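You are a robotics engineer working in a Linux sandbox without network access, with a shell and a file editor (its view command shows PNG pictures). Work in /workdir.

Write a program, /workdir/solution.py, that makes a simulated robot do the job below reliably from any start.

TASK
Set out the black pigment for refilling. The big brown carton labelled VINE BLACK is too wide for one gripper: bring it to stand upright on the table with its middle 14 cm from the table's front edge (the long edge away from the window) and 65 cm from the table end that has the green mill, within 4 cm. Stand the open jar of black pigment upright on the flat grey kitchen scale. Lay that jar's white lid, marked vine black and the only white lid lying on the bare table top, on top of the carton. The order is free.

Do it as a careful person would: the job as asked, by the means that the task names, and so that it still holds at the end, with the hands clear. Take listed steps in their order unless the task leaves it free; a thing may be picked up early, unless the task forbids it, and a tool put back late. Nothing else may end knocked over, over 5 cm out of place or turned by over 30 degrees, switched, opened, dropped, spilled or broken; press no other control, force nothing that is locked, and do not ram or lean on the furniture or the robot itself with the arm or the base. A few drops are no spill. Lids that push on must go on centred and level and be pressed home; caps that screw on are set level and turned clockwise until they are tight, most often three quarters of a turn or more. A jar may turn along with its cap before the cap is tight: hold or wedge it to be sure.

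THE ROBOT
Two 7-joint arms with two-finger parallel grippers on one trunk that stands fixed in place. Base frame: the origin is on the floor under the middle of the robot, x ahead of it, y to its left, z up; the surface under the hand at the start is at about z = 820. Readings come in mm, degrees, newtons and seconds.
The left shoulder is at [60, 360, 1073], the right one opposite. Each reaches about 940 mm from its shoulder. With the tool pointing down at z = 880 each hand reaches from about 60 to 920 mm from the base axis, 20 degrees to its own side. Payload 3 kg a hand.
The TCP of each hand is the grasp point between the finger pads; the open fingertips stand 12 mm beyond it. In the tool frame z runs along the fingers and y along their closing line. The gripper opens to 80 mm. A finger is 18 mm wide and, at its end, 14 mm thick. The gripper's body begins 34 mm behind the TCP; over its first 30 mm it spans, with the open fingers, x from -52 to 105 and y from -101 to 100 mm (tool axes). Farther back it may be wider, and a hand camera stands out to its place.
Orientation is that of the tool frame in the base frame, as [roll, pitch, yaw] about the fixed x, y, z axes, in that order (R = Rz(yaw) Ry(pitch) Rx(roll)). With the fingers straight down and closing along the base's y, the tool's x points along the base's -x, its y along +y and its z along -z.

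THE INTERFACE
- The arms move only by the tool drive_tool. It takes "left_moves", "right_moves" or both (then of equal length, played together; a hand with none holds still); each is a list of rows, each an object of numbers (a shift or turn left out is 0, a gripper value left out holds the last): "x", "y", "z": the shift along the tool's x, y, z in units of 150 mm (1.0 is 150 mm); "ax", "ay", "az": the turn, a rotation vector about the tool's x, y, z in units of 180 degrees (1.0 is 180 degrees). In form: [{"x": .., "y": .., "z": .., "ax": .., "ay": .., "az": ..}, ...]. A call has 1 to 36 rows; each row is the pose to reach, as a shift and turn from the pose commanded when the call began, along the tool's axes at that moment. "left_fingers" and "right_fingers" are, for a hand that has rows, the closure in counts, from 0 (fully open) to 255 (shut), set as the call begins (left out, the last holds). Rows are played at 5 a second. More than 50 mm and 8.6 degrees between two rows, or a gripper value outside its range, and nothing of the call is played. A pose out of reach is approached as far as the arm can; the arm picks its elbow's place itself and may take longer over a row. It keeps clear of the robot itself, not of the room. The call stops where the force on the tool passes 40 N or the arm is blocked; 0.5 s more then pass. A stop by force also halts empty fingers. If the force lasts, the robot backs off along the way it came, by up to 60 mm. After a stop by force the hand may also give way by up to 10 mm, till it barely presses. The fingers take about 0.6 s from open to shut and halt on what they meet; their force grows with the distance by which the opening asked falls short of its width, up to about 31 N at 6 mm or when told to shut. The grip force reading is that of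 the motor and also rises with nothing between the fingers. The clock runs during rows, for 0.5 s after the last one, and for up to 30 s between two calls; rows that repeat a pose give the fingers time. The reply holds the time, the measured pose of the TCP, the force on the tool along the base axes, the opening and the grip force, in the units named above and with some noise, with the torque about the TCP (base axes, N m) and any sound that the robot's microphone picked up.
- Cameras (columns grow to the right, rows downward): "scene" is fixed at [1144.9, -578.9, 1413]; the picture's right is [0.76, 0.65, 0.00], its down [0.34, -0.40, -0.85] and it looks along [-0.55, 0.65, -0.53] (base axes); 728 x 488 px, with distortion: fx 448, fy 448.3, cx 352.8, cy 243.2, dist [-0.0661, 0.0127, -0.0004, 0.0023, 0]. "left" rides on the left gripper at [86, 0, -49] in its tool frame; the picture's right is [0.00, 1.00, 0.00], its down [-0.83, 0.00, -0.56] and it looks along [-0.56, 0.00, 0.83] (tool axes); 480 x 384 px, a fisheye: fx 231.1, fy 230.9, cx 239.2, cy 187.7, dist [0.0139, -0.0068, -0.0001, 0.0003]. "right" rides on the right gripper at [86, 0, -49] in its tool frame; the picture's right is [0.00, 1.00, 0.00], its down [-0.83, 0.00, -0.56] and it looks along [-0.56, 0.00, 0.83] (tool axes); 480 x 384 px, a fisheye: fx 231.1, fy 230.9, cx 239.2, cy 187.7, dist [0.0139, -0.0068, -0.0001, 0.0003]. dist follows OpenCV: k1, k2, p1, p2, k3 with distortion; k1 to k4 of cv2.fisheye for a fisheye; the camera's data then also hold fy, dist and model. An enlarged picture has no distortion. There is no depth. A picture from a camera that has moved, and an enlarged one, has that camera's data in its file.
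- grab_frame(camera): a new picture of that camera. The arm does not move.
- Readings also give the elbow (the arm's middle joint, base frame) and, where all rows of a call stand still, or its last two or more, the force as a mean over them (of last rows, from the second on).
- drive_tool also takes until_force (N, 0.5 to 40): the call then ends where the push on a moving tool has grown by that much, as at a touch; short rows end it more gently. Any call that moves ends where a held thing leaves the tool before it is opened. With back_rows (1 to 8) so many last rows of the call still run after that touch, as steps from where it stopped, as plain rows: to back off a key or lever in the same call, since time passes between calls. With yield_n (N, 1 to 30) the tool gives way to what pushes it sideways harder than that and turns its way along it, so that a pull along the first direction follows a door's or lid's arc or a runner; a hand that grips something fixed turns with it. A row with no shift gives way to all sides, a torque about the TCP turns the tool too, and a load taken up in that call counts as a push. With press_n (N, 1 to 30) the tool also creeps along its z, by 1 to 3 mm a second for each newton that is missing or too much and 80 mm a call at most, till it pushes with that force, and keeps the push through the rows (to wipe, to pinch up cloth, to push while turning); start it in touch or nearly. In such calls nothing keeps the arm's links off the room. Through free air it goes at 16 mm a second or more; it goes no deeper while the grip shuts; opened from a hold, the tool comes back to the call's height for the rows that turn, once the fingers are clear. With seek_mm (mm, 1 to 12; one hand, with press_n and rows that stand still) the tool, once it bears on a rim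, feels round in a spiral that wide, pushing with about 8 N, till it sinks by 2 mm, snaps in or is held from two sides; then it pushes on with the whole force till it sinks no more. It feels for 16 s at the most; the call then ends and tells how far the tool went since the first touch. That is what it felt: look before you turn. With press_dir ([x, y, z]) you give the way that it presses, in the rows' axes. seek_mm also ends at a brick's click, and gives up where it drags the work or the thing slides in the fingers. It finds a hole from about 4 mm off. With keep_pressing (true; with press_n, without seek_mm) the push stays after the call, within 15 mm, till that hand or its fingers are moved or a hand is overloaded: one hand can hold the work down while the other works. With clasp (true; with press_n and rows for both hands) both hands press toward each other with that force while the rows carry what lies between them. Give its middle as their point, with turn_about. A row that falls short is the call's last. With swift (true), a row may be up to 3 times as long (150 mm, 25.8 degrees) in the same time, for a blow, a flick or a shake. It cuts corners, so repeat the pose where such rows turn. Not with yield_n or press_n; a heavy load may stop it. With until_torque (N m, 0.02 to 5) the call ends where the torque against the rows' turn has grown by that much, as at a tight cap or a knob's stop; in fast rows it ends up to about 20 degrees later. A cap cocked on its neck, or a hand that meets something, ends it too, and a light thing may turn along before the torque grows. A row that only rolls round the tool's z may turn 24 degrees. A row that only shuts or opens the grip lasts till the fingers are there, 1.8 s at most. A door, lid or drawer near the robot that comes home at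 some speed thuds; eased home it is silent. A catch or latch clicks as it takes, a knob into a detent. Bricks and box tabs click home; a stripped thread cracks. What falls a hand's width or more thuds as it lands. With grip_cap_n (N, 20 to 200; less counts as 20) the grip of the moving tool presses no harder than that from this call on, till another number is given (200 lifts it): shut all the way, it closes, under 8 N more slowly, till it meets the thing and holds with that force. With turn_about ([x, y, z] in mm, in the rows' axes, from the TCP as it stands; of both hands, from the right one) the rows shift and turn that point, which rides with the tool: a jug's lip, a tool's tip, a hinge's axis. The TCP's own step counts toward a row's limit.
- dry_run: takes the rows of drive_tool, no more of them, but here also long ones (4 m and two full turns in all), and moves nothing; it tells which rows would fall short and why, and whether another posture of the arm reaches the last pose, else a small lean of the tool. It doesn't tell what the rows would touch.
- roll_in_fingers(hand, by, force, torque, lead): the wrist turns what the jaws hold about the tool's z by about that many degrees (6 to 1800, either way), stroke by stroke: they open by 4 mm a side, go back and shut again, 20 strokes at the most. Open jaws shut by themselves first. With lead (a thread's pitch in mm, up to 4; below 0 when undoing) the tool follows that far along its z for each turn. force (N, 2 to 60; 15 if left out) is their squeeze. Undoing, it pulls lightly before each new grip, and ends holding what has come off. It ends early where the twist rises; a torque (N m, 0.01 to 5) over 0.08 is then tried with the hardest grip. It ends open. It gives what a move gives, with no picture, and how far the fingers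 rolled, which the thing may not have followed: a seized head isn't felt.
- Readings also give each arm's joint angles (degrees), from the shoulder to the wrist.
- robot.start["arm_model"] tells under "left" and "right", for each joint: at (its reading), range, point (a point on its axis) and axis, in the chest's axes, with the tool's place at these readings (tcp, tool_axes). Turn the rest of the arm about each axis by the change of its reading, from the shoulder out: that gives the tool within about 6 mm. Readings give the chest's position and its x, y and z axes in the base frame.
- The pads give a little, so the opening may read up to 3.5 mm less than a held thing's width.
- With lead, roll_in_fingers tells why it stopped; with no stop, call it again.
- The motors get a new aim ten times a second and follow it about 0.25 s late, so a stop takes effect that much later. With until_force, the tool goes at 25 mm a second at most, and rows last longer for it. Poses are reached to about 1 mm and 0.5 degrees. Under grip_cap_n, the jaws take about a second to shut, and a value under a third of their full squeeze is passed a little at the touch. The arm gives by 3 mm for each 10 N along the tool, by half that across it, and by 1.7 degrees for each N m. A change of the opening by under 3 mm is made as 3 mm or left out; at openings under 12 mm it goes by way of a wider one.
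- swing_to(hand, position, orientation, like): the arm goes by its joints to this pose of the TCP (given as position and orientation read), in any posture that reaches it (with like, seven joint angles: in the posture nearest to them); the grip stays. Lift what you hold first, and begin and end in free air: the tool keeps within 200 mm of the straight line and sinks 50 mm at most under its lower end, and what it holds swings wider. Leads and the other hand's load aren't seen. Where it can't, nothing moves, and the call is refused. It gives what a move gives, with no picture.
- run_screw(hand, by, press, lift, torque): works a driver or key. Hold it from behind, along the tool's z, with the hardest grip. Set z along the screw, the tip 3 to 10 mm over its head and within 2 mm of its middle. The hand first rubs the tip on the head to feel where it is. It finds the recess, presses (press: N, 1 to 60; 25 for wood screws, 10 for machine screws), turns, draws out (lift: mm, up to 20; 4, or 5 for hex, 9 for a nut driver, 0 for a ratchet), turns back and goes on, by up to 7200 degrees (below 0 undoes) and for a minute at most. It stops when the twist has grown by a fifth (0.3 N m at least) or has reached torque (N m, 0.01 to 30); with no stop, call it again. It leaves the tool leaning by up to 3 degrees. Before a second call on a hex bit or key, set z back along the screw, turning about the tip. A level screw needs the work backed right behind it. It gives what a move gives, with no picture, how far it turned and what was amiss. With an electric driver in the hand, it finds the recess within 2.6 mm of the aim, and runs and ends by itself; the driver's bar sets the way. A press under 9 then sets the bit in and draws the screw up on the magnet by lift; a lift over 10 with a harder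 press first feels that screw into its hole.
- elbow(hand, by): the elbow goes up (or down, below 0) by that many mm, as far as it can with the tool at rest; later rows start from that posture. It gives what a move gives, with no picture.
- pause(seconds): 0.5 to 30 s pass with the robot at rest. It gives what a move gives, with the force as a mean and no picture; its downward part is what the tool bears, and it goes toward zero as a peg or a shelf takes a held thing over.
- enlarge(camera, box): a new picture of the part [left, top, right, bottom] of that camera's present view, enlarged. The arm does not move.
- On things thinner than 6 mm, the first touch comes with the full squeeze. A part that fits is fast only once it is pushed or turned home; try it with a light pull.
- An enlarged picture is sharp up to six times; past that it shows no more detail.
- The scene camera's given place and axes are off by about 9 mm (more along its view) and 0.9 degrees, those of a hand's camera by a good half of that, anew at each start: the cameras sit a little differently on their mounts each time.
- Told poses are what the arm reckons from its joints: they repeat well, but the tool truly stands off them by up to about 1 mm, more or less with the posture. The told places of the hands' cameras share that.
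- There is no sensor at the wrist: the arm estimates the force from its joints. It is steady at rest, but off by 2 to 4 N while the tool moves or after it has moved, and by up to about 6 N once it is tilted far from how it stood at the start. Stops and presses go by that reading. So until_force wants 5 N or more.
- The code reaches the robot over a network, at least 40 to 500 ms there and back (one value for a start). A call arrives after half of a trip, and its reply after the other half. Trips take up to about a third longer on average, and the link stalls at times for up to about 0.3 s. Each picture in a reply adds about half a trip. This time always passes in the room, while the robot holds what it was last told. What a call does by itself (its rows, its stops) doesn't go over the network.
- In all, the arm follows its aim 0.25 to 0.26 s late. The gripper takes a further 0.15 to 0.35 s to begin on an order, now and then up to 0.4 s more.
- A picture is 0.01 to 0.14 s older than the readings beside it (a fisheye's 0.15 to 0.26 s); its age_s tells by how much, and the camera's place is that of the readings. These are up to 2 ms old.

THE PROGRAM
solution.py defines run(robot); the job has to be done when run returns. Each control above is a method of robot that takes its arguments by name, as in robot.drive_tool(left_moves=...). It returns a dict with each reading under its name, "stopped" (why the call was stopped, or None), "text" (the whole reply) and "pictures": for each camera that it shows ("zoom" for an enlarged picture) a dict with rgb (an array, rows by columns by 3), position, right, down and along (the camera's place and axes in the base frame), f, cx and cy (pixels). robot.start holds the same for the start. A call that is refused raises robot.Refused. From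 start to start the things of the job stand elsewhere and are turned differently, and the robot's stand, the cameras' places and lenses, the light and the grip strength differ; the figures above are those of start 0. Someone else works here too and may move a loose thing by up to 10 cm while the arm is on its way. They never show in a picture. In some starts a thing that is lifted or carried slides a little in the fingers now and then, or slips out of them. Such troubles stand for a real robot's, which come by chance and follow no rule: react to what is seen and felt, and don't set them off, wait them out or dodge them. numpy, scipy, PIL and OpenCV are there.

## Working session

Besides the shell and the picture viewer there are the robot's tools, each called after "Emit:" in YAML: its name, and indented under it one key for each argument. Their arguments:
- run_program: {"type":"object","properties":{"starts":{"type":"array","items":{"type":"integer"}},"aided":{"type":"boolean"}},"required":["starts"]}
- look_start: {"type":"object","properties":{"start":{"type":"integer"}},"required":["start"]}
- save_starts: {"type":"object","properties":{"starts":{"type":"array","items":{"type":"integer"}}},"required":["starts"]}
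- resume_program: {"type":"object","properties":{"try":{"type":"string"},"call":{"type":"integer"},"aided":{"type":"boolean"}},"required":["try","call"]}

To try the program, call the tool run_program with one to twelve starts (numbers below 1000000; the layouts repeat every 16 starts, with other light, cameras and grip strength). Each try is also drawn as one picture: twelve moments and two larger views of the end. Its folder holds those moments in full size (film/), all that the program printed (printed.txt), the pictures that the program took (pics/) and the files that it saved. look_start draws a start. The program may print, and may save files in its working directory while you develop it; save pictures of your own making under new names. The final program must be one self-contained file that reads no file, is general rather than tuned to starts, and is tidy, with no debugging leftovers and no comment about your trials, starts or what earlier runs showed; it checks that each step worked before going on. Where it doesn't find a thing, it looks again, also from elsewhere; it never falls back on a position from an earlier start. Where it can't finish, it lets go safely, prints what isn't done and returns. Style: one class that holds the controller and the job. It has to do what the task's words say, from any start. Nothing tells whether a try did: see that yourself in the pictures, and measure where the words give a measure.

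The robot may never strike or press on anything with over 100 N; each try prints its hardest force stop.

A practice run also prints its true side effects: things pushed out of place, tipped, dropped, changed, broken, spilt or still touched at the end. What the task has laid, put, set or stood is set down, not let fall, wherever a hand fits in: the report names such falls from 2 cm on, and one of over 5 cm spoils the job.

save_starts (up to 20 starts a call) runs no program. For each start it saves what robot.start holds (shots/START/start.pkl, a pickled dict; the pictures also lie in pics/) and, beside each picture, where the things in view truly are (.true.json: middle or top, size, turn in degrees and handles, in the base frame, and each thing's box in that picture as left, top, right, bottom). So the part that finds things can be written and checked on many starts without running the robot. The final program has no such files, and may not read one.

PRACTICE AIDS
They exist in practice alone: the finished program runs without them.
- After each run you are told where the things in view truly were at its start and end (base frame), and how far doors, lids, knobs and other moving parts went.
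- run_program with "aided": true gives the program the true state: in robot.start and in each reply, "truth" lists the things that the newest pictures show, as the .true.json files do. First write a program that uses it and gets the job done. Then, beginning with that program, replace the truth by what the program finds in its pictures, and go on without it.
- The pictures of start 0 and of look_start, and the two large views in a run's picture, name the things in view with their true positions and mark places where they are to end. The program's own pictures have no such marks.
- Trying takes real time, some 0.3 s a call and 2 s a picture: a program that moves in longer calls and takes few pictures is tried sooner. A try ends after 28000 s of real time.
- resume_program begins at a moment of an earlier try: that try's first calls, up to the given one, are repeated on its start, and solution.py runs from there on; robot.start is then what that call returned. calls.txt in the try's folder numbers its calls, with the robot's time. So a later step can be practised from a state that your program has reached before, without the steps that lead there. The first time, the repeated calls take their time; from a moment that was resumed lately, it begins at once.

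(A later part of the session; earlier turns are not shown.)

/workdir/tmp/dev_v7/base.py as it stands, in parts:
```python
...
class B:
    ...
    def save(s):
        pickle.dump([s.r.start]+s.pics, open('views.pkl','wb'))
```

Emit:
run_program:
  starts: [20012,30413,40814,51215,61600,72011,82401,92803,103205,113606,124008,134409]

```text
start 20012: the program ran to its end; ended at 457 s after 239 calls; force stops 0; side effects: none; picture: runs/025_start20012/film.png
truly, at the start (base frame, mm): stock carton middle [606.0, 87.0, 915.0], turned 123.0 degrees; table front top [505.0, 300.0, 820.0], turned -90.0 degrees; pigment jar middle [681.0, 462.0, 843.0], turned 93.0 degrees; kitchen scale pan top [783.0, -121.0, 838.0], turned -93.0 degrees; jar lid middle [750.0, 60.0, 825.0], turned -90.0 degrees; kitchen scale tare button middle [676.0, -171.0, 839.0], slid to -0.0 (shut 0.0, open 2.0); kitchen scale middle [765.0, -120.0, 829.0], turned -93.0 degrees; pigment jar middle [710.0, 263.0, 843.0], turned 85.0 degrees
truly, at the end (base frame, mm): stock carton middle [521.0, -49.0, 915.0], turned 125.0 degrees; table front top [505.0, 300.0, 820.0], turned -90.0 degrees; pigment jar middle [781.0, -123.0, 861.0], turned 46.0 degrees; kitchen scale pan top [783.0, -121.0, 838.0], turned -93.0 degrees; jar lid middle [520.0, -50.0, 1015.0], turned -108.0 degrees; pigment jar middle [748.0, 221.0, 843.0], turned 170.0 degrees; pigment jar middle [788.0, 182.0, 843.0], turned -50.0 degrees; pigment jar middle [710.0, 263.0, 843.0], turned 85.0 degrees; pigment jar middle [780.0, 267.0, 843.0], turned -110.0 degrees; pigment jar middle [821.0, 228.0, 843.0], turned -70.0 degrees; pigment jar middle [852.0, 181.0, 843.0], turned 10.0 degrees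; pigment jar middle [744.0, 310.0, 843.0], turned -70.0 degrees; pigment jar middle [835.0, 283.0, 843.0], turned -150.0 degrees; pigment jar middle [878.0, 231.0, 843.0], turned 150.0 degrees; pigment jar middle [797.0, 328.0, 843.0], turned -80.0 degrees; pigment jar middle [752.0, 371.0, 843.0], turned -170.0 degrees
truly, parts that move: kitchen scale tare button slides from 0 (shut) to 2 (open) mm: -0 at the start, -0 to -0 on the way, -0 at the end; mill crank turns from 0 (shut) to 360 (open) degrees: 0 at the start, 0 to 0 on the way, 0 at the end
Setback with the carton at its place: the carton is not where it was
Setback with the jar on the scale: it has slipped in the fingers
Done.

start 30413: the program ran to its end; ended at 338 s after 180 calls; force stops 0; side effects: none; picture: runs/025_start30413/film.png
truly, at the start (base frame, mm): stock carton middle [504.0, 70.0, 915.0], turned 157.0 degrees; table front top [505.0, 300.0, 820.0], turned -90.0 degrees; pigment jar middle [676.0, 473.0, 843.0], turned 138.0 degrees; kitchen scale pan top [783.0, -121.0, 838.0], turned -93.0 degrees; jar lid middle [750.0, 60.0, 825.0], turned -90.0 degrees; kitchen scale tare button middle [676.0, -171.0, 839.0], slid to -0.0 (shut 0.0, open 2.0); kitchen scale middle [765.0, -120.0, 829.0], turned -93.0 degrees; teaspoon middle [760.0, -265.0, 827.0], turned 2.0 degrees; pigment jar middle [710.0, 263.0, 843.0], turned 85.0 degrees
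truly, at the end (base frame, mm): stock carton middle [517.0, -49.0, 915.0], turned 157.0 degrees; table front top [505.0, 300.0, 820.0], turned -90.0 degrees; pigment jar middle [780.0, -124.0, 861.0], turned 87.0 degrees; kitchen scale pan top [783.0, -121.0, 838.0], turned -93.0 degrees; jar lid middle [518.0, -50.0, 1015.0], turned -109.0 degrees; pigment jar middle [748.0, 221.0, 843.0], turned 170.0 degrees; pigment jar middle [788.0, 182.0, 843.0], turned -50.0 degrees; pigment jar middle [710.0, 263.0, 843.0], turned 85.0 degrees; pigment jar middle [780.0, 267.0, 843.0], turned -110.0 degrees; pigment jar middle [821.0, 228.0, 843.0], turned -70.0 degrees; pigment jar middle [852.0, 181.0, 843.0], turned 10.0 degrees; pigment jar middle [744.0, 310.0, 843.0], turned -70.0 degrees; pigment jar middle [835.0, 283.0, 843.0], turned -150.0 degrees; pigment jar middle [878.0, 231.0, 843.0], turned 150.0 degrees; pigment jar middle [797.0, 328.0, 843.0], turned -80.0 degrees; pigment jar middle [752.0, 371.0, 843.0], turned -170.0 degrees
truly, parts that move: kitchen scale tare button slides from 0 (shut) to 2 (open) mm: -0 at the start, -0 to -0 on the way, -0 at the end; mill crank turns from 0 (shut) to 360 (open) degrees: 0 at the start, 0 to 0 on the way, 0 at the end
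Done.

start 40814: the program ran to its end; ended at 394 s after 181 calls; force stops 0; side effects: none; picture: runs/025_start40814/film.png
truly, at the start (base frame, mm): stock carton middle [557.0, 56.0, 915.0], turned -30.0 degrees; table front top [505.0, 300.0, 820.0], turned -90.0 degrees; pigment jar middle [743.0, 478.0, 843.0], turned 150.0 degrees; kitchen scale pan top [783.0, -121.0, 838.0], turned -93.0 degrees; jar lid middle [750.0, 60.0, 825.0], turned -90.0 degrees; kitchen scale tare button middle [676.0, -171.0, 839.0], slid to -0.0 (shut 0.0, open 2.0); pigment jar middle [710.0, 263.0, 843.0], turned 85.0 degrees; kitchen scale middle [765.0, -120.0, 829.0], turned -93.0 degrees; pigment jar middle [744.0, 310.0, 843.0], turned -70.0 degrees; pigment jar middle [752.0, 371.0, 843.0], turned -170.0 degrees; teaspoon middle [760.0, -265.0, 827.0], turned 2.0 degrees; mortar middle [750.0, -400.0, 865.0], turned -90.0 degrees; pigment jar middle [748.0, 221.0, 843.0], turned 170.0 degrees; pigment jar middle [780.0, 267.0, 843.0], turned -110.0 degrees; pigment jar middle [797.0, 328.0, 843.0], turned -80.0 degrees; pigment jar middle [808.0, 386.0, 843.0], turned 170.0 degrees
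truly, at the end (base frame, mm): stock carton middle [521.0, -47.0, 915.0], turned -30.0 degrees; table front top [505.0, 300.0, 820.0], turned -90.0 degrees; pigment jar middle [787.0, -121.0, 861.0], turned 97.0 degrees; kitchen scale pan top [783.0, -121.0, 838.0], turned -93.0 degrees; jar lid middle [521.0, -48.0, 1015.0], turned -108.0 degrees; pigment jar middle [748.0, 221.0, 843.0], turned 170.0 degrees; pigment jar middle [788.0, 182.0, 843.0], turned -50.0 degrees; pigment jar middle [710.0, 263.0, 843.0], turned 85.0 degrees; pigment jar middle [780.0, 267.0, 843.0], turned -110.0 degrees; pigment jar middle [821.0, 228.0, 843.0], turned -70.0 degrees; pigment jar middle [744.0, 310.0, 843.0], turned -70.0 degrees; pigment jar middle [852.0, 181.0, 843.0], turned 10.0 degrees; pigment jar middle [835.0, 283.0, 843.0], turned -150.0 degrees; pigment jar middle [878.0, 231.0, 843.0], turned 150.0 degrees; pigment jar middle [797.0, 328.0, 843.0], turned -80.0 degrees; pigment jar middle [752.0, 371.0, 843.0], turned -170.0 degrees
truly, parts that move: kitchen scale tare button slides from 0 (shut) to 2 (open) mm: -0 at the start, -0 to -0 on the way, -0 at the end; mill crank turns from 0 (shut) to 360 (open) degrees: 0 at the start, 0 to 0 on the way, 0 at the end
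Done.

start 51215: the program ran to its end; ended at 405 s after 203 calls; force stops 0; side effects: none; picture: runs/025_start51215/film.png
truly, at the start (base frame, mm): stock carton middle [560.0, 174.0, 915.0], turned 25.0 degrees; table front top [505.0, 250.0, 820.0], turned -90.0 degrees; pigment jar middle [674.0, 364.0, 843.0], turned 1.0 degrees; kitchen scale pan top [783.0, -171.0, 838.0], turned -93.0 degrees; jar lid middle [750.0, 10.0, 825.0], turned -90.0 degrees; kitchen scale tare button middle [676.0, -221.0, 839.0], slid to -0.0 (shut 0.0, open 2.0)
truly, at the end (base frame, mm): stock carton middle [514.0, -99.0, 915.0], turned 31.0 degrees; table front top [505.0, 250.0, 820.0], turned -90.0 degrees; pigment jar middle [786.0, -172.0, 861.0], turned -39.0 degrees; kitchen scale pan top [783.0, -171.0, 838.0], turned -93.0 degrees; jar lid middle [514.0, -102.0, 1015.0], turned -108.0 degrees; pigment jar middle [748.0, 171.0, 843.0], turned 170.0 degrees; pigment jar middle [710.0, 213.0, 843.0], turned 85.0 degrees; pigment jar middle [788.0, 132.0, 843.0], turned -50.0 degrees; pigment jar middle [780.0, 217.0, 843.0], turned -110.0 degrees; pigment jar middle [744.0, 260.0, 843.0], turned -70.0 degrees; pigment jar middle [821.0, 178.0, 843.0], turned -70.0 degrees; pigment jar middle [852.0, 131.0, 843.0], turned 10.0 degrees; pigment jar middle [797.0, 278.0, 843.0], turned -80.0 degrees; pigment jar middle [835.0, 233.0, 843.0], turned -150.0 degrees; pigment jar middle [752.0, 321.0, 843.0], turned -170.0 degrees; pigment jar middle [878.0, 181.0, 843.0], turned 150.0 degrees
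truly, parts that move: kitchen scale tare button slides from 0 (shut) to 2 (open) mm: -0 at the start, -0 to -0 on the way, -0 at the end; mill crank turns from 0 (shut) to 360 (open) degrees: 0 at the start, 0 to 0 on the way, 0 at the end
Setback with the carton at its place: the carton is not where it was
Done.

start 61600: the program ran to its end; ended at 428 s after 233 calls; force stops 0; side effects: none; picture: runs/025_start61600/film.png
truly, at the start (base frame, mm): stock carton middle [607.0, -27.0, 915.0], turned -132.0 degrees; table front top [555.0, 250.0, 820.0], turned -90.0 degrees; pigment jar middle [767.0, 429.0, 843.0], turned 137.0 degrees; kitchen scale pan top [833.0, -171.0, 838.0], turned -93.0 degrees; jar lid middle [800.0, 10.0, 825.0], turned -90.0 degrees; pigment jar middle [760.0, 213.0, 843.0], turned 85.0 degrees
truly, at the end (base frame, mm): stock carton middle [566.0, -93.0, 915.0], turned -135.0 degrees; table front top [555.0, 250.0, 820.0], turned -90.0 degrees; pigment jar middle [836.0, -171.0, 861.0], turned 81.0 degrees; kitchen scale pan top [833.0, -171.0, 838.0], turned -93.0 degrees; jar lid middle [566.0, -93.0, 1015.0], turned -107.0 degrees; pigment jar middle [760.0, 213.0, 843.0], turned 85.0 degrees; pigment jar middle [798.0, 171.0, 843.0], turned 170.0 degrees; pigment jar middle [838.0, 132.0, 843.0], turned -50.0 degrees; pigment jar middle [794.0, 260.0, 843.0], turned -70.0 degrees; pigment jar middle [830.0, 217.0, 843.0], turned -110.0 degrees; pigment jar middle [871.0, 178.0, 843.0], turned -70.0 degrees; pigment jar middle [802.0, 321.0, 843.0], turned -170.0 degrees; pigment jar middle [847.0, 278.0, 843.0], turned -80.0 degrees; pigment jar middle [902.0, 132.0, 843.0], turned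 10.0 degrees; pigment jar middle [885.0, 233.0, 843.0], turned -150.0 degrees; pigment jar middle [928.0, 181.0, 843.0], turned 150.0 degrees
truly, parts that move: kitchen scale tare button slides from 0 (shut) to 2 (open) mm: -0 at the start, -0 to -0 on the way, -0 at the end
Setback with the carton at its place: the carton is not where it was
Setback with the jar on the scale: it has slipped in the fingers
Done.

start 72011: the program ran to its end; ended at 499 s after 250 calls; force stops 1, the hardest at 40 N; side effects: none; picture: runs/025_start72011/film.png
truly, at the start (base frame, mm): stock carton middle [589.0, 308.0, 915.0], turned 103.0 degrees; table front top [555.0, 300.0, 820.0], turned -90.0 degrees; pigment jar middle [770.0, 464.0, 843.0], turned -16.0 degrees; kitchen scale pan top [833.0, -121.0, 838.0], turned -93.0 degrees; jar lid middle [800.0, 60.0, 825.0], turned -90.0 degrees; pigment jar middle [760.0, 263.0, 843.0], turned 85.0 degrees
truly, at the end (base frame, mm): stock carton middle [571.0, -47.0, 915.0], turned 123.0 degrees; table front top [555.0, 300.0, 820.0], turned -90.0 degrees; pigment jar middle [831.0, -122.0, 861.0], turned -50.0 degrees; kitchen scale pan top [833.0, -121.0, 838.0], turned -93.0 degrees; jar lid middle [571.0, -48.0, 1015.0], turned -106.0 degrees; pigment jar middle [798.0, 221.0, 843.0], turned 170.0 degrees; pigment jar middle [760.0, 263.0, 843.0], turned 85.0 degrees; pigment jar middle [838.0, 182.0, 843.0], turned -50.0 degrees; pigment jar middle [830.0, 267.0, 843.0], turned -110.0 degrees; pigment jar middle [794.0, 310.0, 843.0], turned -70.0 degrees; pigment jar middle [871.0, 228.0, 843.0], turned -70.0 degrees; pigment jar middle [902.0, 182.0, 843.0], turned 10.0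 degrees; pigment jar middle [885.0, 283.0, 843.0], turned -150.0 degrees; pigment jar middle [847.0, 328.0, 843.0], turned -80.0 degrees; pigment jar middle [802.0, 371.0, 843.0], turned -170.0 degrees; pigment jar middle [928.0, 231.0, 843.0], turned 150.0 degrees
truly, parts that move: mill crank turns from 0 (shut) to 360 (open) degrees: 0 at the start, 0 to 0 on the way, 0 at the end; kitchen scale tare button slides from 0 (shut) to 2 (open) mm: -0 at the start, -0 to -0 on the way, -0 at the end
Setback with the carton at its place: stopped in row 8 (left hand): the force on the tool passed its limit at 40 N (the readings are from after the stop); the commanded pose is now the measured one
Setback with the jar on the scale: it has slipped in the fingers
Done.

start 82401: the program ran to its end; ended at 406 s after 217 calls; force stops 0; side effects: none; picture: runs/025_start82401/film.png
truly, at the start (base frame, mm): stock carton middle [546.0, 235.0, 915.0], turned 29.0 degrees; table front top [505.0, 200.0, 820.0], turned -90.0 degrees; pigment jar middle [701.0, 248.0, 843.0], turned -35.0 degrees; kitchen scale pan top [783.0, -221.0, 838.0], turned -93.0 degrees; jar lid middle [750.0, -40.0, 825.0], turned -90.0 degrees; kitchen scale tare button middle [676.0, -271.0, 839.0], slid to -0.0 (shut 0.0, open 2.0); kitchen scale middle [765.0, -220.0, 829.0], turned -93.0 degrees; teaspoon middle [760.0, -365.0, 827.0], turned 2.0 degrees; mortar middle [750.0, -500.0, 865.0], turned -90.0 degrees; pigment jar middle [710.0, 163.0, 843.0], turned 85.0 degrees; pigment jar middle [744.0, 210.0, 843.0], turned -70.0 degrees; pigment jar middle [752.0, 271.0, 843.0], turned -170.0 degrees
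truly, at the end (base frame, mm): stock carton middle [516.0, -149.0, 915.0], turned 33.0 degrees; table front top [505.0, 200.0, 820.0], turned -90.0 degrees; pigment jar middle [787.0, -222.0, 861.0], turned -78.0 degrees; kitchen scale pan top [783.0, -221.0, 838.0], turned -93.0 degrees; jar lid middle [517.0, -150.0, 1015.0], turned -90.0 degrees; pigment jar middle [710.0, 163.0, 843.0], turned 85.0 degrees; pigment jar middle [748.0, 121.0, 843.0], turned 170.0 degrees; pigment jar middle [744.0, 210.0, 843.0], turned -70.0 degrees; pigment jar middle [780.0, 167.0, 843.0], turned -110.0 degrees; pigment jar middle [788.0, 82.0, 843.0], turned -50.0 degrees; pigment jar middle [821.0, 128.0, 843.0], turned -70.0 degrees; pigment jar middle [752.0, 271.0, 843.0], turned -170.0 degrees; pigment jar middle [797.0, 228.0, 843.0], turned -80.0 degrees; pigment jar middle [835.0, 183.0, 843.0], turned -150.0 degrees; pigment jar middle [852.0, 81.0, 843.0], turned 10.0 degrees; pigment jar middle [808.0, 286.0, 843.0], turned 170.0 degrees
truly, parts that move: kitchen scale tare button slides from 0 (shut) to 2 (open) mm: -0 at the start, -0 to -0 on the way, -0 at the end; mill crank turns from 0 (shut) to 360 (open) degrees: 0 at the start, 0 to 0 on the way, 0 at the end
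Setback with the jar on the scale: it has slipped in the fingers
Done.

start 92803: the program ran to its end; ended at 398 s after 181 calls; force stops 0; side effects: none; picture: runs/025_start92803/film.png
truly, at the start (base frame, mm): stock carton middle [580.0, 195.0, 915.0], turned 170.0 degrees; table front top [555.0, 250.0, 820.0], turned -90.0 degrees; pigment jar middle [741.0, 458.0, 843.0], turned -163.0 degrees; kitchen scale pan top [833.0, -171.0, 838.0], turned -93.0 degrees; jar lid middle [800.0, 10.0, 825.0], turned -90.0 degrees; kitchen scale tare button middle [726.0, -221.0, 839.0], slid to -0.0 (shut 0.0, open 2.0); kitchen scale middle [815.0, -170.0, 829.0], turned -93.0 degrees; teaspoon middle [810.0, -315.0, 827.0], turned 2.0 degrees; pigment jar middle [838.0, 132.0, 843.0], turned -50.0 degrees
truly, at the end (base frame, mm): stock carton middle [568.0, -98.0, 915.0], turned 172.0 degrees; table front top [555.0, 250.0, 820.0], turned -90.0 degrees; pigment jar middle [837.0, -168.0, 861.0], turned 141.0 degrees; kitchen scale pan top [833.0, -171.0, 838.0], turned -93.0 degrees; jar lid middle [567.0, -97.0, 1015.0], turned -107.0 degrees; pigment jar middle [760.0, 213.0, 843.0], turned 85.0 degrees; pigment jar middle [798.0, 171.0, 843.0], turned 170.0 degrees; pigment jar middle [838.0, 132.0, 843.0], turned -50.0 degrees; pigment jar middle [794.0, 260.0, 843.0], turned -70.0 degrees; pigment jar middle [830.0, 217.0, 843.0], turned -110.0 degrees; pigment jar middle [871.0, 178.0, 843.0], turned -70.0 degrees; pigment jar middle [802.0, 321.0, 843.0], turned -170.0 degrees; pigment jar middle [847.0, 278.0, 843.0], turned -80.0 degrees; pigment jar middle [902.0, 131.0, 843.0], turned 10.0 degrees; pigment jar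 middle [885.0, 233.0, 843.0], turned -150.0 degrees; pigment jar middle [928.0, 181.0, 843.0], turned 150.0 degrees
truly, parts that move: kitchen scale tare button slides from 0 (shut) to 2 (open) mm: -0 at the start, -0 to -0 on the way, -0 at the end; mill crank turns from 0 (shut) to 360 (open) degrees: 0 at the start, 0 to 0 on the way, 0 at the end
Done.

start 103205: the program ran to its end; ended at 388 s after 184 calls; force stops 0; side effects: none; picture: runs/025_start103205/film.png
truly, at the start (base frame, mm): stock carton middle [553.0, 85.0, 915.0], turned -12.0 degrees; table front top [455.0, 250.0, 820.0], turned -90.0 degrees; pigment jar middle [733.0, 421.0, 843.0], turned -128.0 degrees; kitchen scale pan top [733.0, -171.0, 838.0], turned -93.0 degrees; jar lid middle [700.0, 10.0, 825.0], turned -90.0 degrees; pigment jar middle [660.0, 213.0, 843.0], turned 85.0 degrees; pigment jar middle [694.0, 260.0, 843.0], turned -70.0 degrees; pigment jar middle [702.0, 321.0, 843.0], turned -170.0 degrees; pigment jar middle [698.0, 171.0, 843.0], turned 170.0 degrees; pigment jar middle [730.0, 217.0, 843.0], turned -110.0 degrees; pigment jar middle [747.0, 278.0, 843.0], turned -80.0 degrees; pigment jar middle [758.0, 336.0, 843.0], turned 170.0 degrees; kitchen scale tare button middle [626.0, -221.0, 839.0], slid to -0.0 (shut 0.0, open 2.0); pigment jar middle [785.0, 233.0, 843.0], turned -150.0 degrees; pigment jar middle [738.0, 132.0, 843.0], turned -50.0 degrees; pigment jar middle [771.0, 178.0, 843.0], turned -70.0 degrees
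truly, at the end (base frame, mm): stock carton middle [469.0, -98.0, 915.0], turned -12.0 degrees; table front top [455.0, 250.0, 820.0], turned -90.0 degrees; pigment jar middle [736.0, -171.0, 861.0], turned -174.0 degrees; kitchen scale pan top [733.0, -171.0, 838.0], turned -93.0 degrees; jar lid middle [468.0, -100.0, 1015.0], turned -110.0 degrees; pigment jar middle [698.0, 171.0, 843.0], turned 170.0 degrees; pigment jar middle [738.0, 132.0, 843.0], turned -50.0 degrees; pigment jar middle [660.0, 213.0, 843.0], turned 85.0 degrees; pigment jar middle [730.0, 217.0, 843.0], turned -110.0 degrees; pigment jar middle [771.0, 178.0, 843.0], turned -70.0 degrees; pigment jar middle [694.0, 260.0, 843.0], turned -70.0 degrees; pigment jar middle [802.0, 131.0, 843.0], turned 10.0 degrees; pigment jar middle [785.0, 233.0, 843.0], turned -150.0 degrees; pigment jar middle [747.0, 278.0, 843.0], turned -80.0 degrees; pigment jar middle [828.0, 181.0, 843.0], turned 150.0 degrees; pigment jar middle [702.0, 321.0, 843.0], turned -170.0 degrees
truly, parts that move: kitchen scale tare button slides from 0 (shut) to 2 (open) mm: -0 at the start, -0 to -0 on the way, -0 at the end; mill crank turns from 0 (shut) to 360 (open) degrees: 0 at the start, 0 to 0 on the way, 0 at the end
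Done.

start 113606: the program ran to its end; ended at 430 s after 190 calls; force stops 0; side effects: jar vine black is still touched; picture: runs/025_start113606/film.png
truly, at the start (base frame, mm): stock carton middle [569.0, 288.0, 915.0], turned -130.0 degrees; table front top [505.0, 250.0, 820.0], turned -90.0 degrees; pigment jar middle [799.0, 452.0, 843.0], turned 161.0 degrees; kitchen scale pan top [783.0, -171.0, 838.0], turned -93.0 degrees; jar lid middle [750.0, 10.0, 825.0], turned -90.0 degrees; kitchen scale tare button middle [676.0, -221.0, 839.0], slid to -0.0 (shut 0.0, open 2.0); kitchen scale middle [765.0, -170.0, 829.0], turned -93.0 degrees
truly, at the end (base frame, mm): stock carton middle [512.0, -102.0, 915.0], turned -126.0 degrees; table front top [505.0, 250.0, 820.0], turned -90.0 degrees; pigment jar middle [415.0, -252.0, 1181.0], turned -159.0 degrees; kitchen scale pan top [783.0, -171.0, 838.0], turned -93.0 degrees; jar lid middle [512.0, -103.0, 1015.0], turned -109.0 degrees; pigment jar middle [748.0, 171.0, 843.0], turned 170.0 degrees; pigment jar middle [788.0, 132.0, 843.0], turned -50.0 degrees; pigment jar middle [710.0, 213.0, 843.0], turned 85.0 degrees; pigment jar middle [821.0, 178.0, 843.0], turned -70.0 degrees; pigment jar middle [780.0, 217.0, 843.0], turned -110.0 degrees; pigment jar middle [852.0, 131.0, 843.0], turned 10.0 degrees; pigment jar middle [744.0, 260.0, 843.0], turned -70.0 degrees; pigment jar middle [835.0, 233.0, 843.0], turned -150.0 degrees; pigment jar middle [878.0, 181.0, 843.0], turned 150.0 degrees; pigment jar middle [797.0, 278.0, 843.0], turned -80.0 degrees; pigment jar middle [917.0, 140.0, 843.0], turned 180.0 degrees
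truly, parts that move: kitchen scale tare button slides from 0 (shut) to 2 (open) mm: -0 at the start, -0 to -0 on the way, -0 at the end; mill crank turns from 0 (shut) to 360 (open) degrees: 0 at the start, 0 to 0 on the way, 0 at the end
Setback with the jar on the scale: stopped in row 7 (right hand): the held thing left the tool; the commanded pose is now the measured one
Not done: the jar on the scale

start 124008: the program ran to its end; ended at 348 s after 183 calls; force stops 0; side effects: none; picture: runs/025_start124008/film.png
truly, at the start (base frame, mm): stock carton middle [490.0, 82.0, 915.0], turned 12.0 degrees; table front top [455.0, 250.0, 820.0], turned -90.0 degrees; pigment jar middle [688.0, 426.0, 843.0], turned 7.0 degrees; kitchen scale pan top [733.0, -171.0, 838.0], turned -93.0 degrees; jar lid middle [700.0, 10.0, 825.0], turned -90.0 degrees; pigment jar middle [660.0, 213.0, 843.0], turned 85.0 degrees; pigment jar middle [694.0, 260.0, 843.0], turned -70.0 degrees; pigment jar middle [702.0, 321.0, 843.0], turned -170.0 degrees; pigment jar middle [698.0, 171.0, 843.0], turned 170.0 degrees; pigment jar middle [730.0, 217.0, 843.0], turned -110.0 degrees; pigment jar middle [747.0, 278.0, 843.0], turned -80.0 degrees; kitchen scale tare button middle [626.0, -221.0, 839.0], slid to -0.0 (shut 0.0, open 2.0); pigment jar middle [758.0, 336.0, 843.0], turned 170.0 degrees
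truly, at the end (base frame, mm): stock carton middle [466.0, -100.0, 915.0], turned 13.0 degrees; table front top [455.0, 250.0, 820.0], turned -90.0 degrees; pigment jar middle [735.0, -170.0, 861.0], turned -42.0 degrees; kitchen scale pan top [733.0, -171.0, 838.0], turned -93.0 degrees; jar lid middle [467.0, -102.0, 1015.0], turned -87.0 degrees; pigment jar middle [698.0, 171.0, 843.0], turned 170.0 degrees; pigment jar middle [738.0, 132.0, 843.0], turned -50.0 degrees; pigment jar middle [660.0, 213.0, 843.0], turned 85.0 degrees; pigment jar middle [730.0, 217.0, 843.0], turned -110.0 degrees; pigment jar middle [771.0, 178.0, 843.0], turned -70.0 degrees; pigment jar middle [694.0, 260.0, 843.0], turned -70.0 degrees; pigment jar middle [802.0, 131.0, 843.0], turned 10.0 degrees; pigment jar middle [785.0, 233.0, 843.0], turned -150.0 degrees; pigment jar middle [747.0, 278.0, 843.0], turned -80.0 degrees; pigment jar middle [828.0, 181.0, 843.0], turned 150.0 degrees; pigment jar middle [702.0, 321.0, 843.0], turned -170.0 degrees
truly, parts that move: kitchen scale tare button slides from 0 (shut) to 2 (open) mm: -0 at the start, -0 to -0 on the way, -0 at the end; mill crank turns from 0 (shut) to 360 (open) degrees: 0 at the start, 0 to 0 on the way, 0 at the end
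Done.

start 134409: the program ran to its end; ended at 423 s after 207 calls; force stops 0; side effects: none; picture: runs/025_start134409/film.png
truly, at the start (base frame, mm): stock carton middle [606.0, 67.0, 915.0], turned 177.0 degrees; table front top [555.0, 250.0, 820.0], turned -90.0 degrees; pigment jar middle [784.0, 467.0, 843.0], turned -42.0 degrees; kitchen scale pan top [833.0, -171.0, 838.0], turned -93.0 degrees; jar lid middle [800.0, 10.0, 825.0], turned -90.0 degrees; kitchen scale tare button middle [726.0, -221.0, 839.0], slid to -0.0 (shut 0.0, open 2.0)
truly, at the end (base frame, mm): stock carton middle [570.0, -100.0, 915.0], turned 177.0 degrees; table front top [555.0, 250.0, 820.0], turned -90.0 degrees; pigment jar middle [836.0, -170.0, 861.0], turned -98.0 degrees; kitchen scale pan top [833.0, -171.0, 838.0], turned -93.0 degrees; jar lid middle [573.0, -101.0, 1015.0], turned -122.0 degrees; pigment jar middle [760.0, 213.0, 843.0], turned 85.0 degrees; pigment jar middle [798.0, 171.0, 843.0], turned 170.0 degrees; pigment jar middle [838.0, 132.0, 843.0], turned -50.0 degrees; pigment jar middle [794.0, 260.0, 843.0], turned -70.0 degrees; pigment jar middle [830.0, 217.0, 843.0], turned -110.0 degrees; pigment jar middle [871.0, 178.0, 843.0], turned -70.0 degrees; pigment jar middle [802.0, 321.0, 843.0], turned -170.0 degrees; pigment jar middle [847.0, 278.0, 843.0], turned -80.0 degrees; pigment jar middle [902.0, 131.0, 843.0], turned 10.0 degrees; pigment jar middle [885.0, 233.0, 843.0], turned -150.0 degrees; pigment jar middle [928.0, 181.0, 843.0], turned 150.0 degrees
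truly, parts that move: kitchen scale tare button slides from 0 (shut) to 2 (open) mm: -0 at the start, -0 to -0 on the way, -0 at the end; mill crank turns from 0 (shut) to 360 (open) degrees: 0 at the start, 0 to 0 on the way, 0 at the end
Setback with the lid on the carton: stopped in row 7 (left hand): the held thing left the tool; the commanded pose is now the measured one
Done.
```

View /workdir/runs/025_start113606/film.png

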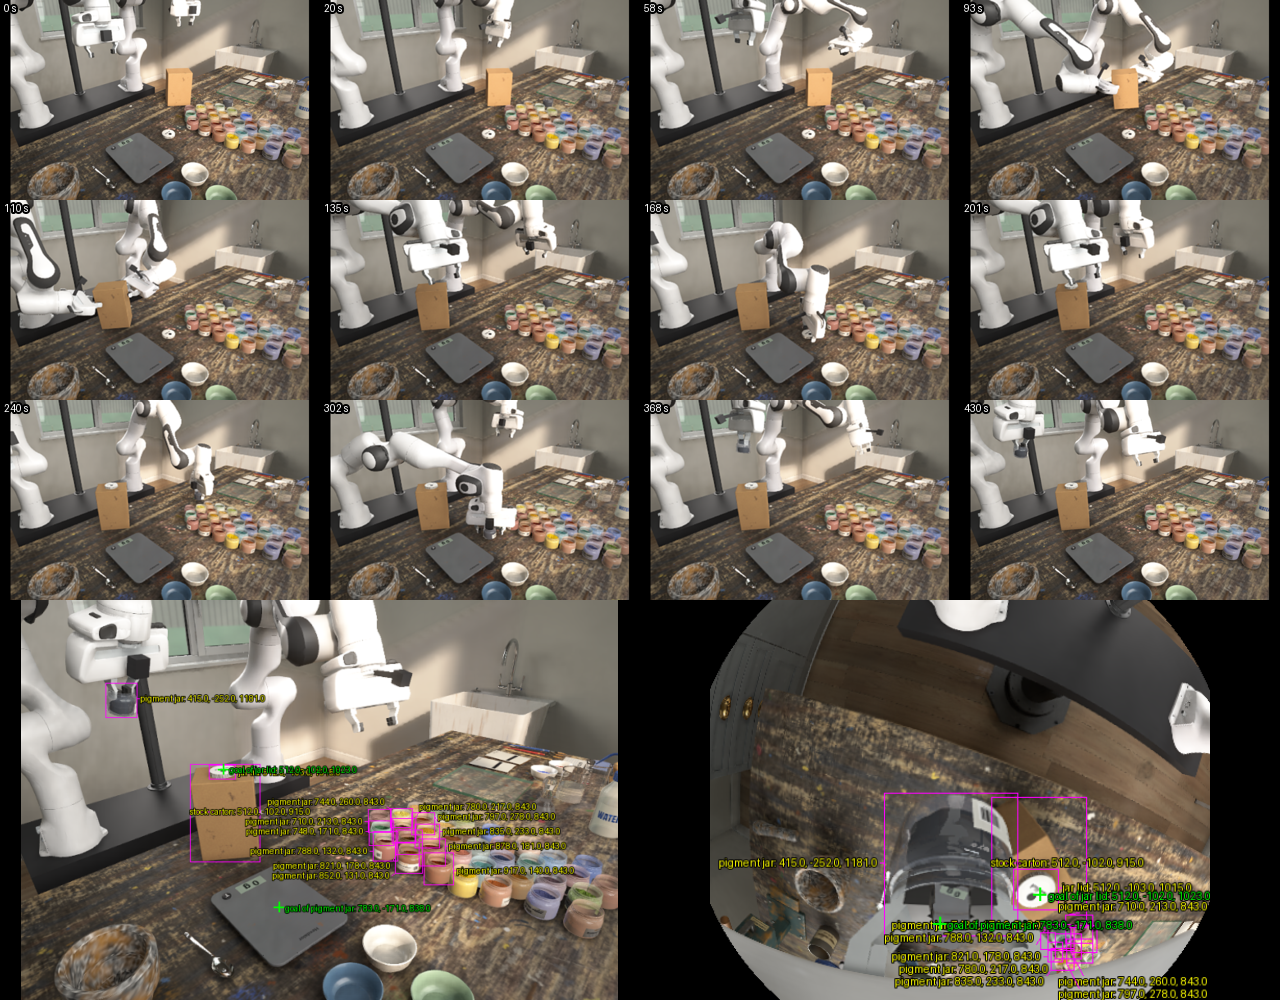

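```bash
cd /workdir; sed -n 138,170p runs/025_start113606/calls.txt | paste - - - ; ls runs/025_start113606/pics | grep png | tail -16 | tr '\n' ' '; echo; sed -n 26,64p runs/025_start72011/calls.txt | paste - - -
```

```text
138 275.9 s grab_frame	139 284.4 s swing_to	140 288.4 s swing_to
141 288.5 s dry_run	142 291.8 s drive_tool	143 292.9 s pause
144 293.0 s grab_frame	145 295.2 s drive_tool	146 296.3 s pause
147 296.3 s grab_frame	148 298.2 s drive_tool	149 301.6 s drive_tool
150 303.8 s drive_tool	151 304.8 s pause	152 304.9 s grab_frame
153 306.7 s drive_tool	154 307.8 s pause	155 307.8 s grab_frame
156 310.1 s drive_tool	157 311.1 s pause	158 311.2 s grab_frame
159 313.2 s drive_tool	160 317.4 s drive_tool	161 318.8 s drive_tool
162 326.1 s drive_tool	163 328.9 s drive_tool	164 332.0 s drive_tool
165 338.6 s drive_tool	166 340.6 s swing_to	167 346.8 s swing_to
168 347.8 s pause	169 347.9 s grab_frame	170 348.0 s grab_frame
165_right.png 172_right.png 175_right.png 181_right.png 184_right.png 187_right.png 200_left.png 201_right.png 205_left.png 206_right.png 211_left.png 212_right.png 217_left.png 218_right.png 223_left.png 224_right.png 
26 58.7 s swing_to	27 62.5 s swing_to	28 62.8 s dry_run
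29 63.9 s pause	30 63.9 s grab_frame	31 64.1 s grab_frame
32 71.8 s drive_tool	33 72.8 s pause	34 72.9 s grab_frame
35 73.0 s grab_frame	36 75.5 s drive_tool	37 78.6 s drive_tool
38 80.4 s drive_tool	39 82.2 s drive_tool	40 84.0 s drive_tool
41 85.8 s drive_tool	42 88.2 s drive_tool	43 90.2 s drive_tool
44 92.0 s drive_tool	45 93.4 s drive_tool	46 96.8 s drive_tool
47 99.1 s drive_tool	48 101.7 s drive_tool	49 105.7 s swing_to
50 111.0 s swing_to	51 112.1 s pause	52 112.2 s grab_frame
53 112.3 s grab_frame	54 113.6 s swing_to	55 116.5 s swing_to
56 117.6 s pause	57 117.7 s grab_frame	58 117.8 s grab_frame
59 126.2 s swing_to	60 129.8 s swing_to	61 129.9 s dry_run
62 130.9 s pause	63 131.0 s grab_frame	64 131.2 s grab_frame
```

```bash
cd /workdir; cp solution.py tmp/solution_v7_clean.py; cat > solution.py <<'EOF'
def run(robot):
    s = robot.start
    def show(s): print([(k, s.get(k)) for h in ("left", "right") for k in (h + "_position", h + "_force", h + "_width", h + "_finger_force")], s.get("stopped"))
    show(s)
    show(robot.pause(seconds=1.0))
    robot.grab_frame(camera="right")
    robot.enlarge(camera="scene", box=[230, 120, 560, 400])
    robot.grab_frame(camera="left")
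EOF
cp solution.py tmp/probe_readings.py
```

```text
(no output)
```

Emit:
resume_program:
  try: "025_start113606"
  call: 159

```text
start 113606: the program ran to its end; ended at 315 s after 4 calls; force stops 0; side effects: none; picture: runs/026_start113606/film.png
truly, at the start (base frame, mm): stock carton middle [569.0, 288.0, 915.0], turned -130.0 degrees; table front top [505.0, 250.0, 820.0], turned -90.0 degrees; pigment jar middle [799.0, 452.0, 843.0], turned 161.0 degrees; kitchen scale pan top [783.0, -171.0, 838.0], turned -93.0 degrees; jar lid middle [750.0, 10.0, 825.0], turned -90.0 degrees; kitchen scale tare button middle [676.0, -221.0, 839.0], slid to -0.0 (shut 0.0, open 2.0); kitchen scale middle [765.0, -170.0, 829.0], turned -93.0 degrees
truly, at the end (base frame, mm): stock carton middle [512.0, -102.0, 915.0], turned -126.0 degrees; table front top [505.0, 250.0, 820.0], turned -90.0 degrees; pigment jar middle [770.0, -42.0, 843.0], turned 134.0 degrees; kitchen scale pan top [783.0, -171.0, 838.0], turned -93.0 degrees; jar lid middle [512.0, -103.0, 1015.0], turned -109.0 degrees; kitchen scale middle [765.0, -170.0, 829.0], turned -93.0 degrees; pigment jar middle [788.0, 132.0, 843.0], turned -50.0 degrees; pigment jar middle [852.0, 131.0, 843.0], turned 10.0 degrees; kitchen scale tare button middle [676.0, -221.0, 839.0], slid to -0.0 (shut 0.0, open 2.0); pigment jar middle [748.0, 171.0, 843.0], turned 170.0 degrees; porcelain dish middle [970.0, -110.0, 837.0], turned -90.0 degrees; pigment jar middle [821.0, 178.0, 843.0], turned -70.0 degrees; pigment jar middle [917.0, 140.0, 843.0], turned 180.0 degrees; pigment jar middle [878.0, 181.0, 843.0], turned 150.0 degrees; pigment jar middle [780.0, 217.0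, 843.0], turned -110.0 degrees; pigment jar middle [710.0, 213.0, 843.0], turned 85.0 degrees
truly, parts that move: kitchen scale tare button slides from 0 (shut) to 2 (open) mm: -0 at the start, -0 to -0 on the way, -0 at the end; mill crank turns from 0 (shut) to 360 (open) degrees: 0 at the start, 0 to 0 on the way, 0 at the end
[('left_position', [480.0, 438.9, 1179.7]), ('left_force', [0.1, 1.2, 0.0]), ('left_width', 80.2), ('left_finger_force', 0.1), ('right_position', [769.5, -40.1, 879.4]), ('right_force', [0.2, 1.3, 0.2]), ('right_width', 33.8), ('right_finger_force', 0.1)] stopped in row 7 (right hand): the held thing left the tool; the commanded pose is now the measured one
[('left_position', [480.2, 438.8, 1179.6]), ('left_force', [0.3, 1.2, -0.1]), ('left_width', 80.2), ('left_finger_force', 0.0), ('right_position', [769.6, -40.0, 879.5]), ('right_force', [0.3, 1.7, 0.0]), ('right_width', 0.0), ('right_finger_force', 25.7)] None
```

Emit:
resume_program:
  try: "025_start113606"
  call: 162

```text
start 113606: the program ran to its end; ended at 328 s after 4 calls; force stops 0; side effects: jar vine black is still touched; picture: runs/027_start113606/film.png
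truly, at the start (base frame, mm): stock carton middle [569.0, 288.0, 915.0], turned -130.0 degrees; table front top [505.0, 250.0, 820.0], turned -90.0 degrees; pigment jar middle [799.0, 452.0, 843.0], turned 161.0 degrees; kitchen scale pan top [783.0, -171.0, 838.0], turned -93.0 degrees; jar lid middle [750.0, 10.0, 825.0], turned -90.0 degrees; kitchen scale tare button middle [676.0, -221.0, 839.0], slid to -0.0 (shut 0.0, open 2.0); kitchen scale middle [765.0, -170.0, 829.0], turned -93.0 degrees
truly, at the end (base frame, mm): stock carton middle [512.0, -102.0, 915.0], turned -126.0 degrees; table front top [505.0, 250.0, 820.0], turned -90.0 degrees; pigment jar middle [770.0, -40.0, 843.0], turned 132.0 degrees; kitchen scale pan top [783.0, -171.0, 838.0], turned -93.0 degrees; jar lid middle [512.0, -103.0, 1015.0], turned -109.0 degrees; kitchen scale middle [765.0, -170.0, 829.0], turned -93.0 degrees; pigment jar middle [788.0, 132.0, 843.0], turned -50.0 degrees; pigment jar middle [852.0, 131.0, 843.0], turned 10.0 degrees; kitchen scale tare button middle [676.0, -221.0, 839.0], slid to -0.0 (shut 0.0, open 2.0); pigment jar middle [748.0, 171.0, 843.0], turned 170.0 degrees; porcelain dish middle [970.0, -110.0, 837.0], turned -90.0 degrees; pigment jar middle [821.0, 178.0, 843.0], turned -70.0 degrees; pigment jar middle [917.0, 140.0, 843.0], turned 180.0 degrees; pigment jar middle [878.0, 181.0, 843.0], turned 150.0 degrees; pigment jar middle [780.0, 217.0, 843.0], turned -110.0 degrees; pigment jar middle [710.0, 213.0, 843.0], turned 85.0 degrees
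truly, parts that move: kitchen scale tare button slides from 0 (shut) to 2 (open) mm: -0 at the start, -0 to -0 on the way, -0 at the end
[('left_position', [480.1, 438.9, 1179.7]), ('left_force', [-0.3, 1.1, -0.3]), ('left_width', 80.2), ('left_finger_force', 0.0), ('right_position', [769.6, -40.4, 854.1]), ('right_force', [-1.3, -0.1, 3.8]), ('right_width', 0.0), ('right_finger_force', 0.0)] None
[('left_position', [480.1, 438.9, 1179.7]), ('left_force', [-0.3, 1.0, -0.4]), ('left_width', 80.2), ('left_finger_force', 0.1), ('right_position', [769.7, -40.3, 854.2]), ('right_force', [-0.8, 0.2, 3.7]), ('right_width', 0.0), ('right_finger_force', 0.0)] None
```

Emit:
resume_program:
  try: "025_start72011"
  call: 43

```text
start 72011: the program ran to its end; ended at 92 s after 4 calls; force stops 1, the hardest at 40 N; side effects: carton vine black is still touched; picture: runs/028_start72011/film.png
truly, at the start (base frame, mm): stock carton middle [589.0, 308.0, 915.0], turned 103.0 degrees; table front top [555.0, 300.0, 820.0], turned -90.0 degrees; pigment jar middle [770.0, 464.0, 843.0], turned -16.0 degrees; kitchen scale pan top [833.0, -121.0, 838.0], turned -93.0 degrees; jar lid middle [800.0, 60.0, 825.0], turned -90.0 degrees; pigment jar middle [760.0, 263.0, 843.0], turned 85.0 degrees
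truly, at the end (base frame, mm): stock carton middle [594.0, 287.0, 915.0], turned 117.0 degrees; pigment jar middle [770.0, 464.0, 843.0], turned -16.0 degrees; kitchen scale pan top [833.0, -121.0, 838.0], turned -93.0 degrees; jar lid middle [800.0, 60.0, 825.0], turned -90.0 degrees; pigment jar middle [760.0, 263.0, 843.0], turned 85.0 degrees; pigment jar middle [794.0, 310.0, 843.0], turned -70.0 degrees; pigment jar middle [802.0, 371.0, 843.0], turned -170.0 degrees; pigment jar middle [798.0, 221.0, 843.0], turned 170.0 degrees; pigment jar middle [830.0, 267.0, 843.0], turned -110.0 degrees; pigment jar middle [847.0, 328.0, 843.0], turned -80.0 degrees; pigment jar middle [858.0, 386.0, 843.0], turned 170.0 degrees; pigment jar middle [838.0, 182.0, 843.0], turned -50.0 degrees; pigment jar middle [871.0, 228.0, 843.0], turned -70.0 degrees; pigment jar middle [885.0, 283.0, 843.0], turned -150.0 degrees; pigment jar middle [903.0, 337.0, 843.0], turned -50.0 degrees; pigment jar middle [923.0, 391.0, 843.0], turned 10.0 degrees
truly, parts that move: mill crank turns from 0 (shut) to 360 (open) degrees: 0 at the start, 0 to 0 on the way, 0 at the end; kitchen scale tare button slides from 0 (shut) to 2 (open) mm: -0 at the start, -0 to -0 on the way, -0 at the end
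[('left_position', [603.9, 355.6, 969.6]), ('left_force', [-2.4, 6.4, -2.3]), ('left_width', 50.5), ('left_finger_force', 0.8), ('right_position', [578.8, 224.5, 970.7]), ('right_force', [1.6, 0.9, -1.1]), ('right_width', 79.8), ('right_finger_force', 0.2)] stopped in row 8 (left hand): the force on the tool passed its limit at 40 N (the readings are from after the stop); the commanded pose is now the measured one
[('left_position', [604.4, 356.9, 970.2]), ('left_force', [-1.1, 9.5, 2.0]), ('left_width', 50.5), ('left_finger_force', 1.8), ('right_position', [581.9, 217.7, 968.8]), ('right_force', [2.1, -9.6, -1.4]), ('right_width', 52.0), ('right_finger_force', 5.4)] None
```

```bash
cd /workdir; cp tmp/solution_v7_clean.py solution.py; python3 -c "
from PIL import Image
import glob
W=Image.new('RGB',(1536,768))
for r,d in enumerate(('027_start113606','028_start72011')):
    fs=sorted(glob.glob('runs/%s/pics/*.png'%d))[-3:]; x=0
    for f in fs:
        i=Image.open(f).convert('RGB'); i=i.resize((int(i.width*384/i.height),384),Image.LANCZOS); W.paste(i,(x,384*r)); x+=i.width
W.save('tmp/two.png')
"
```

```text
(no output)
```

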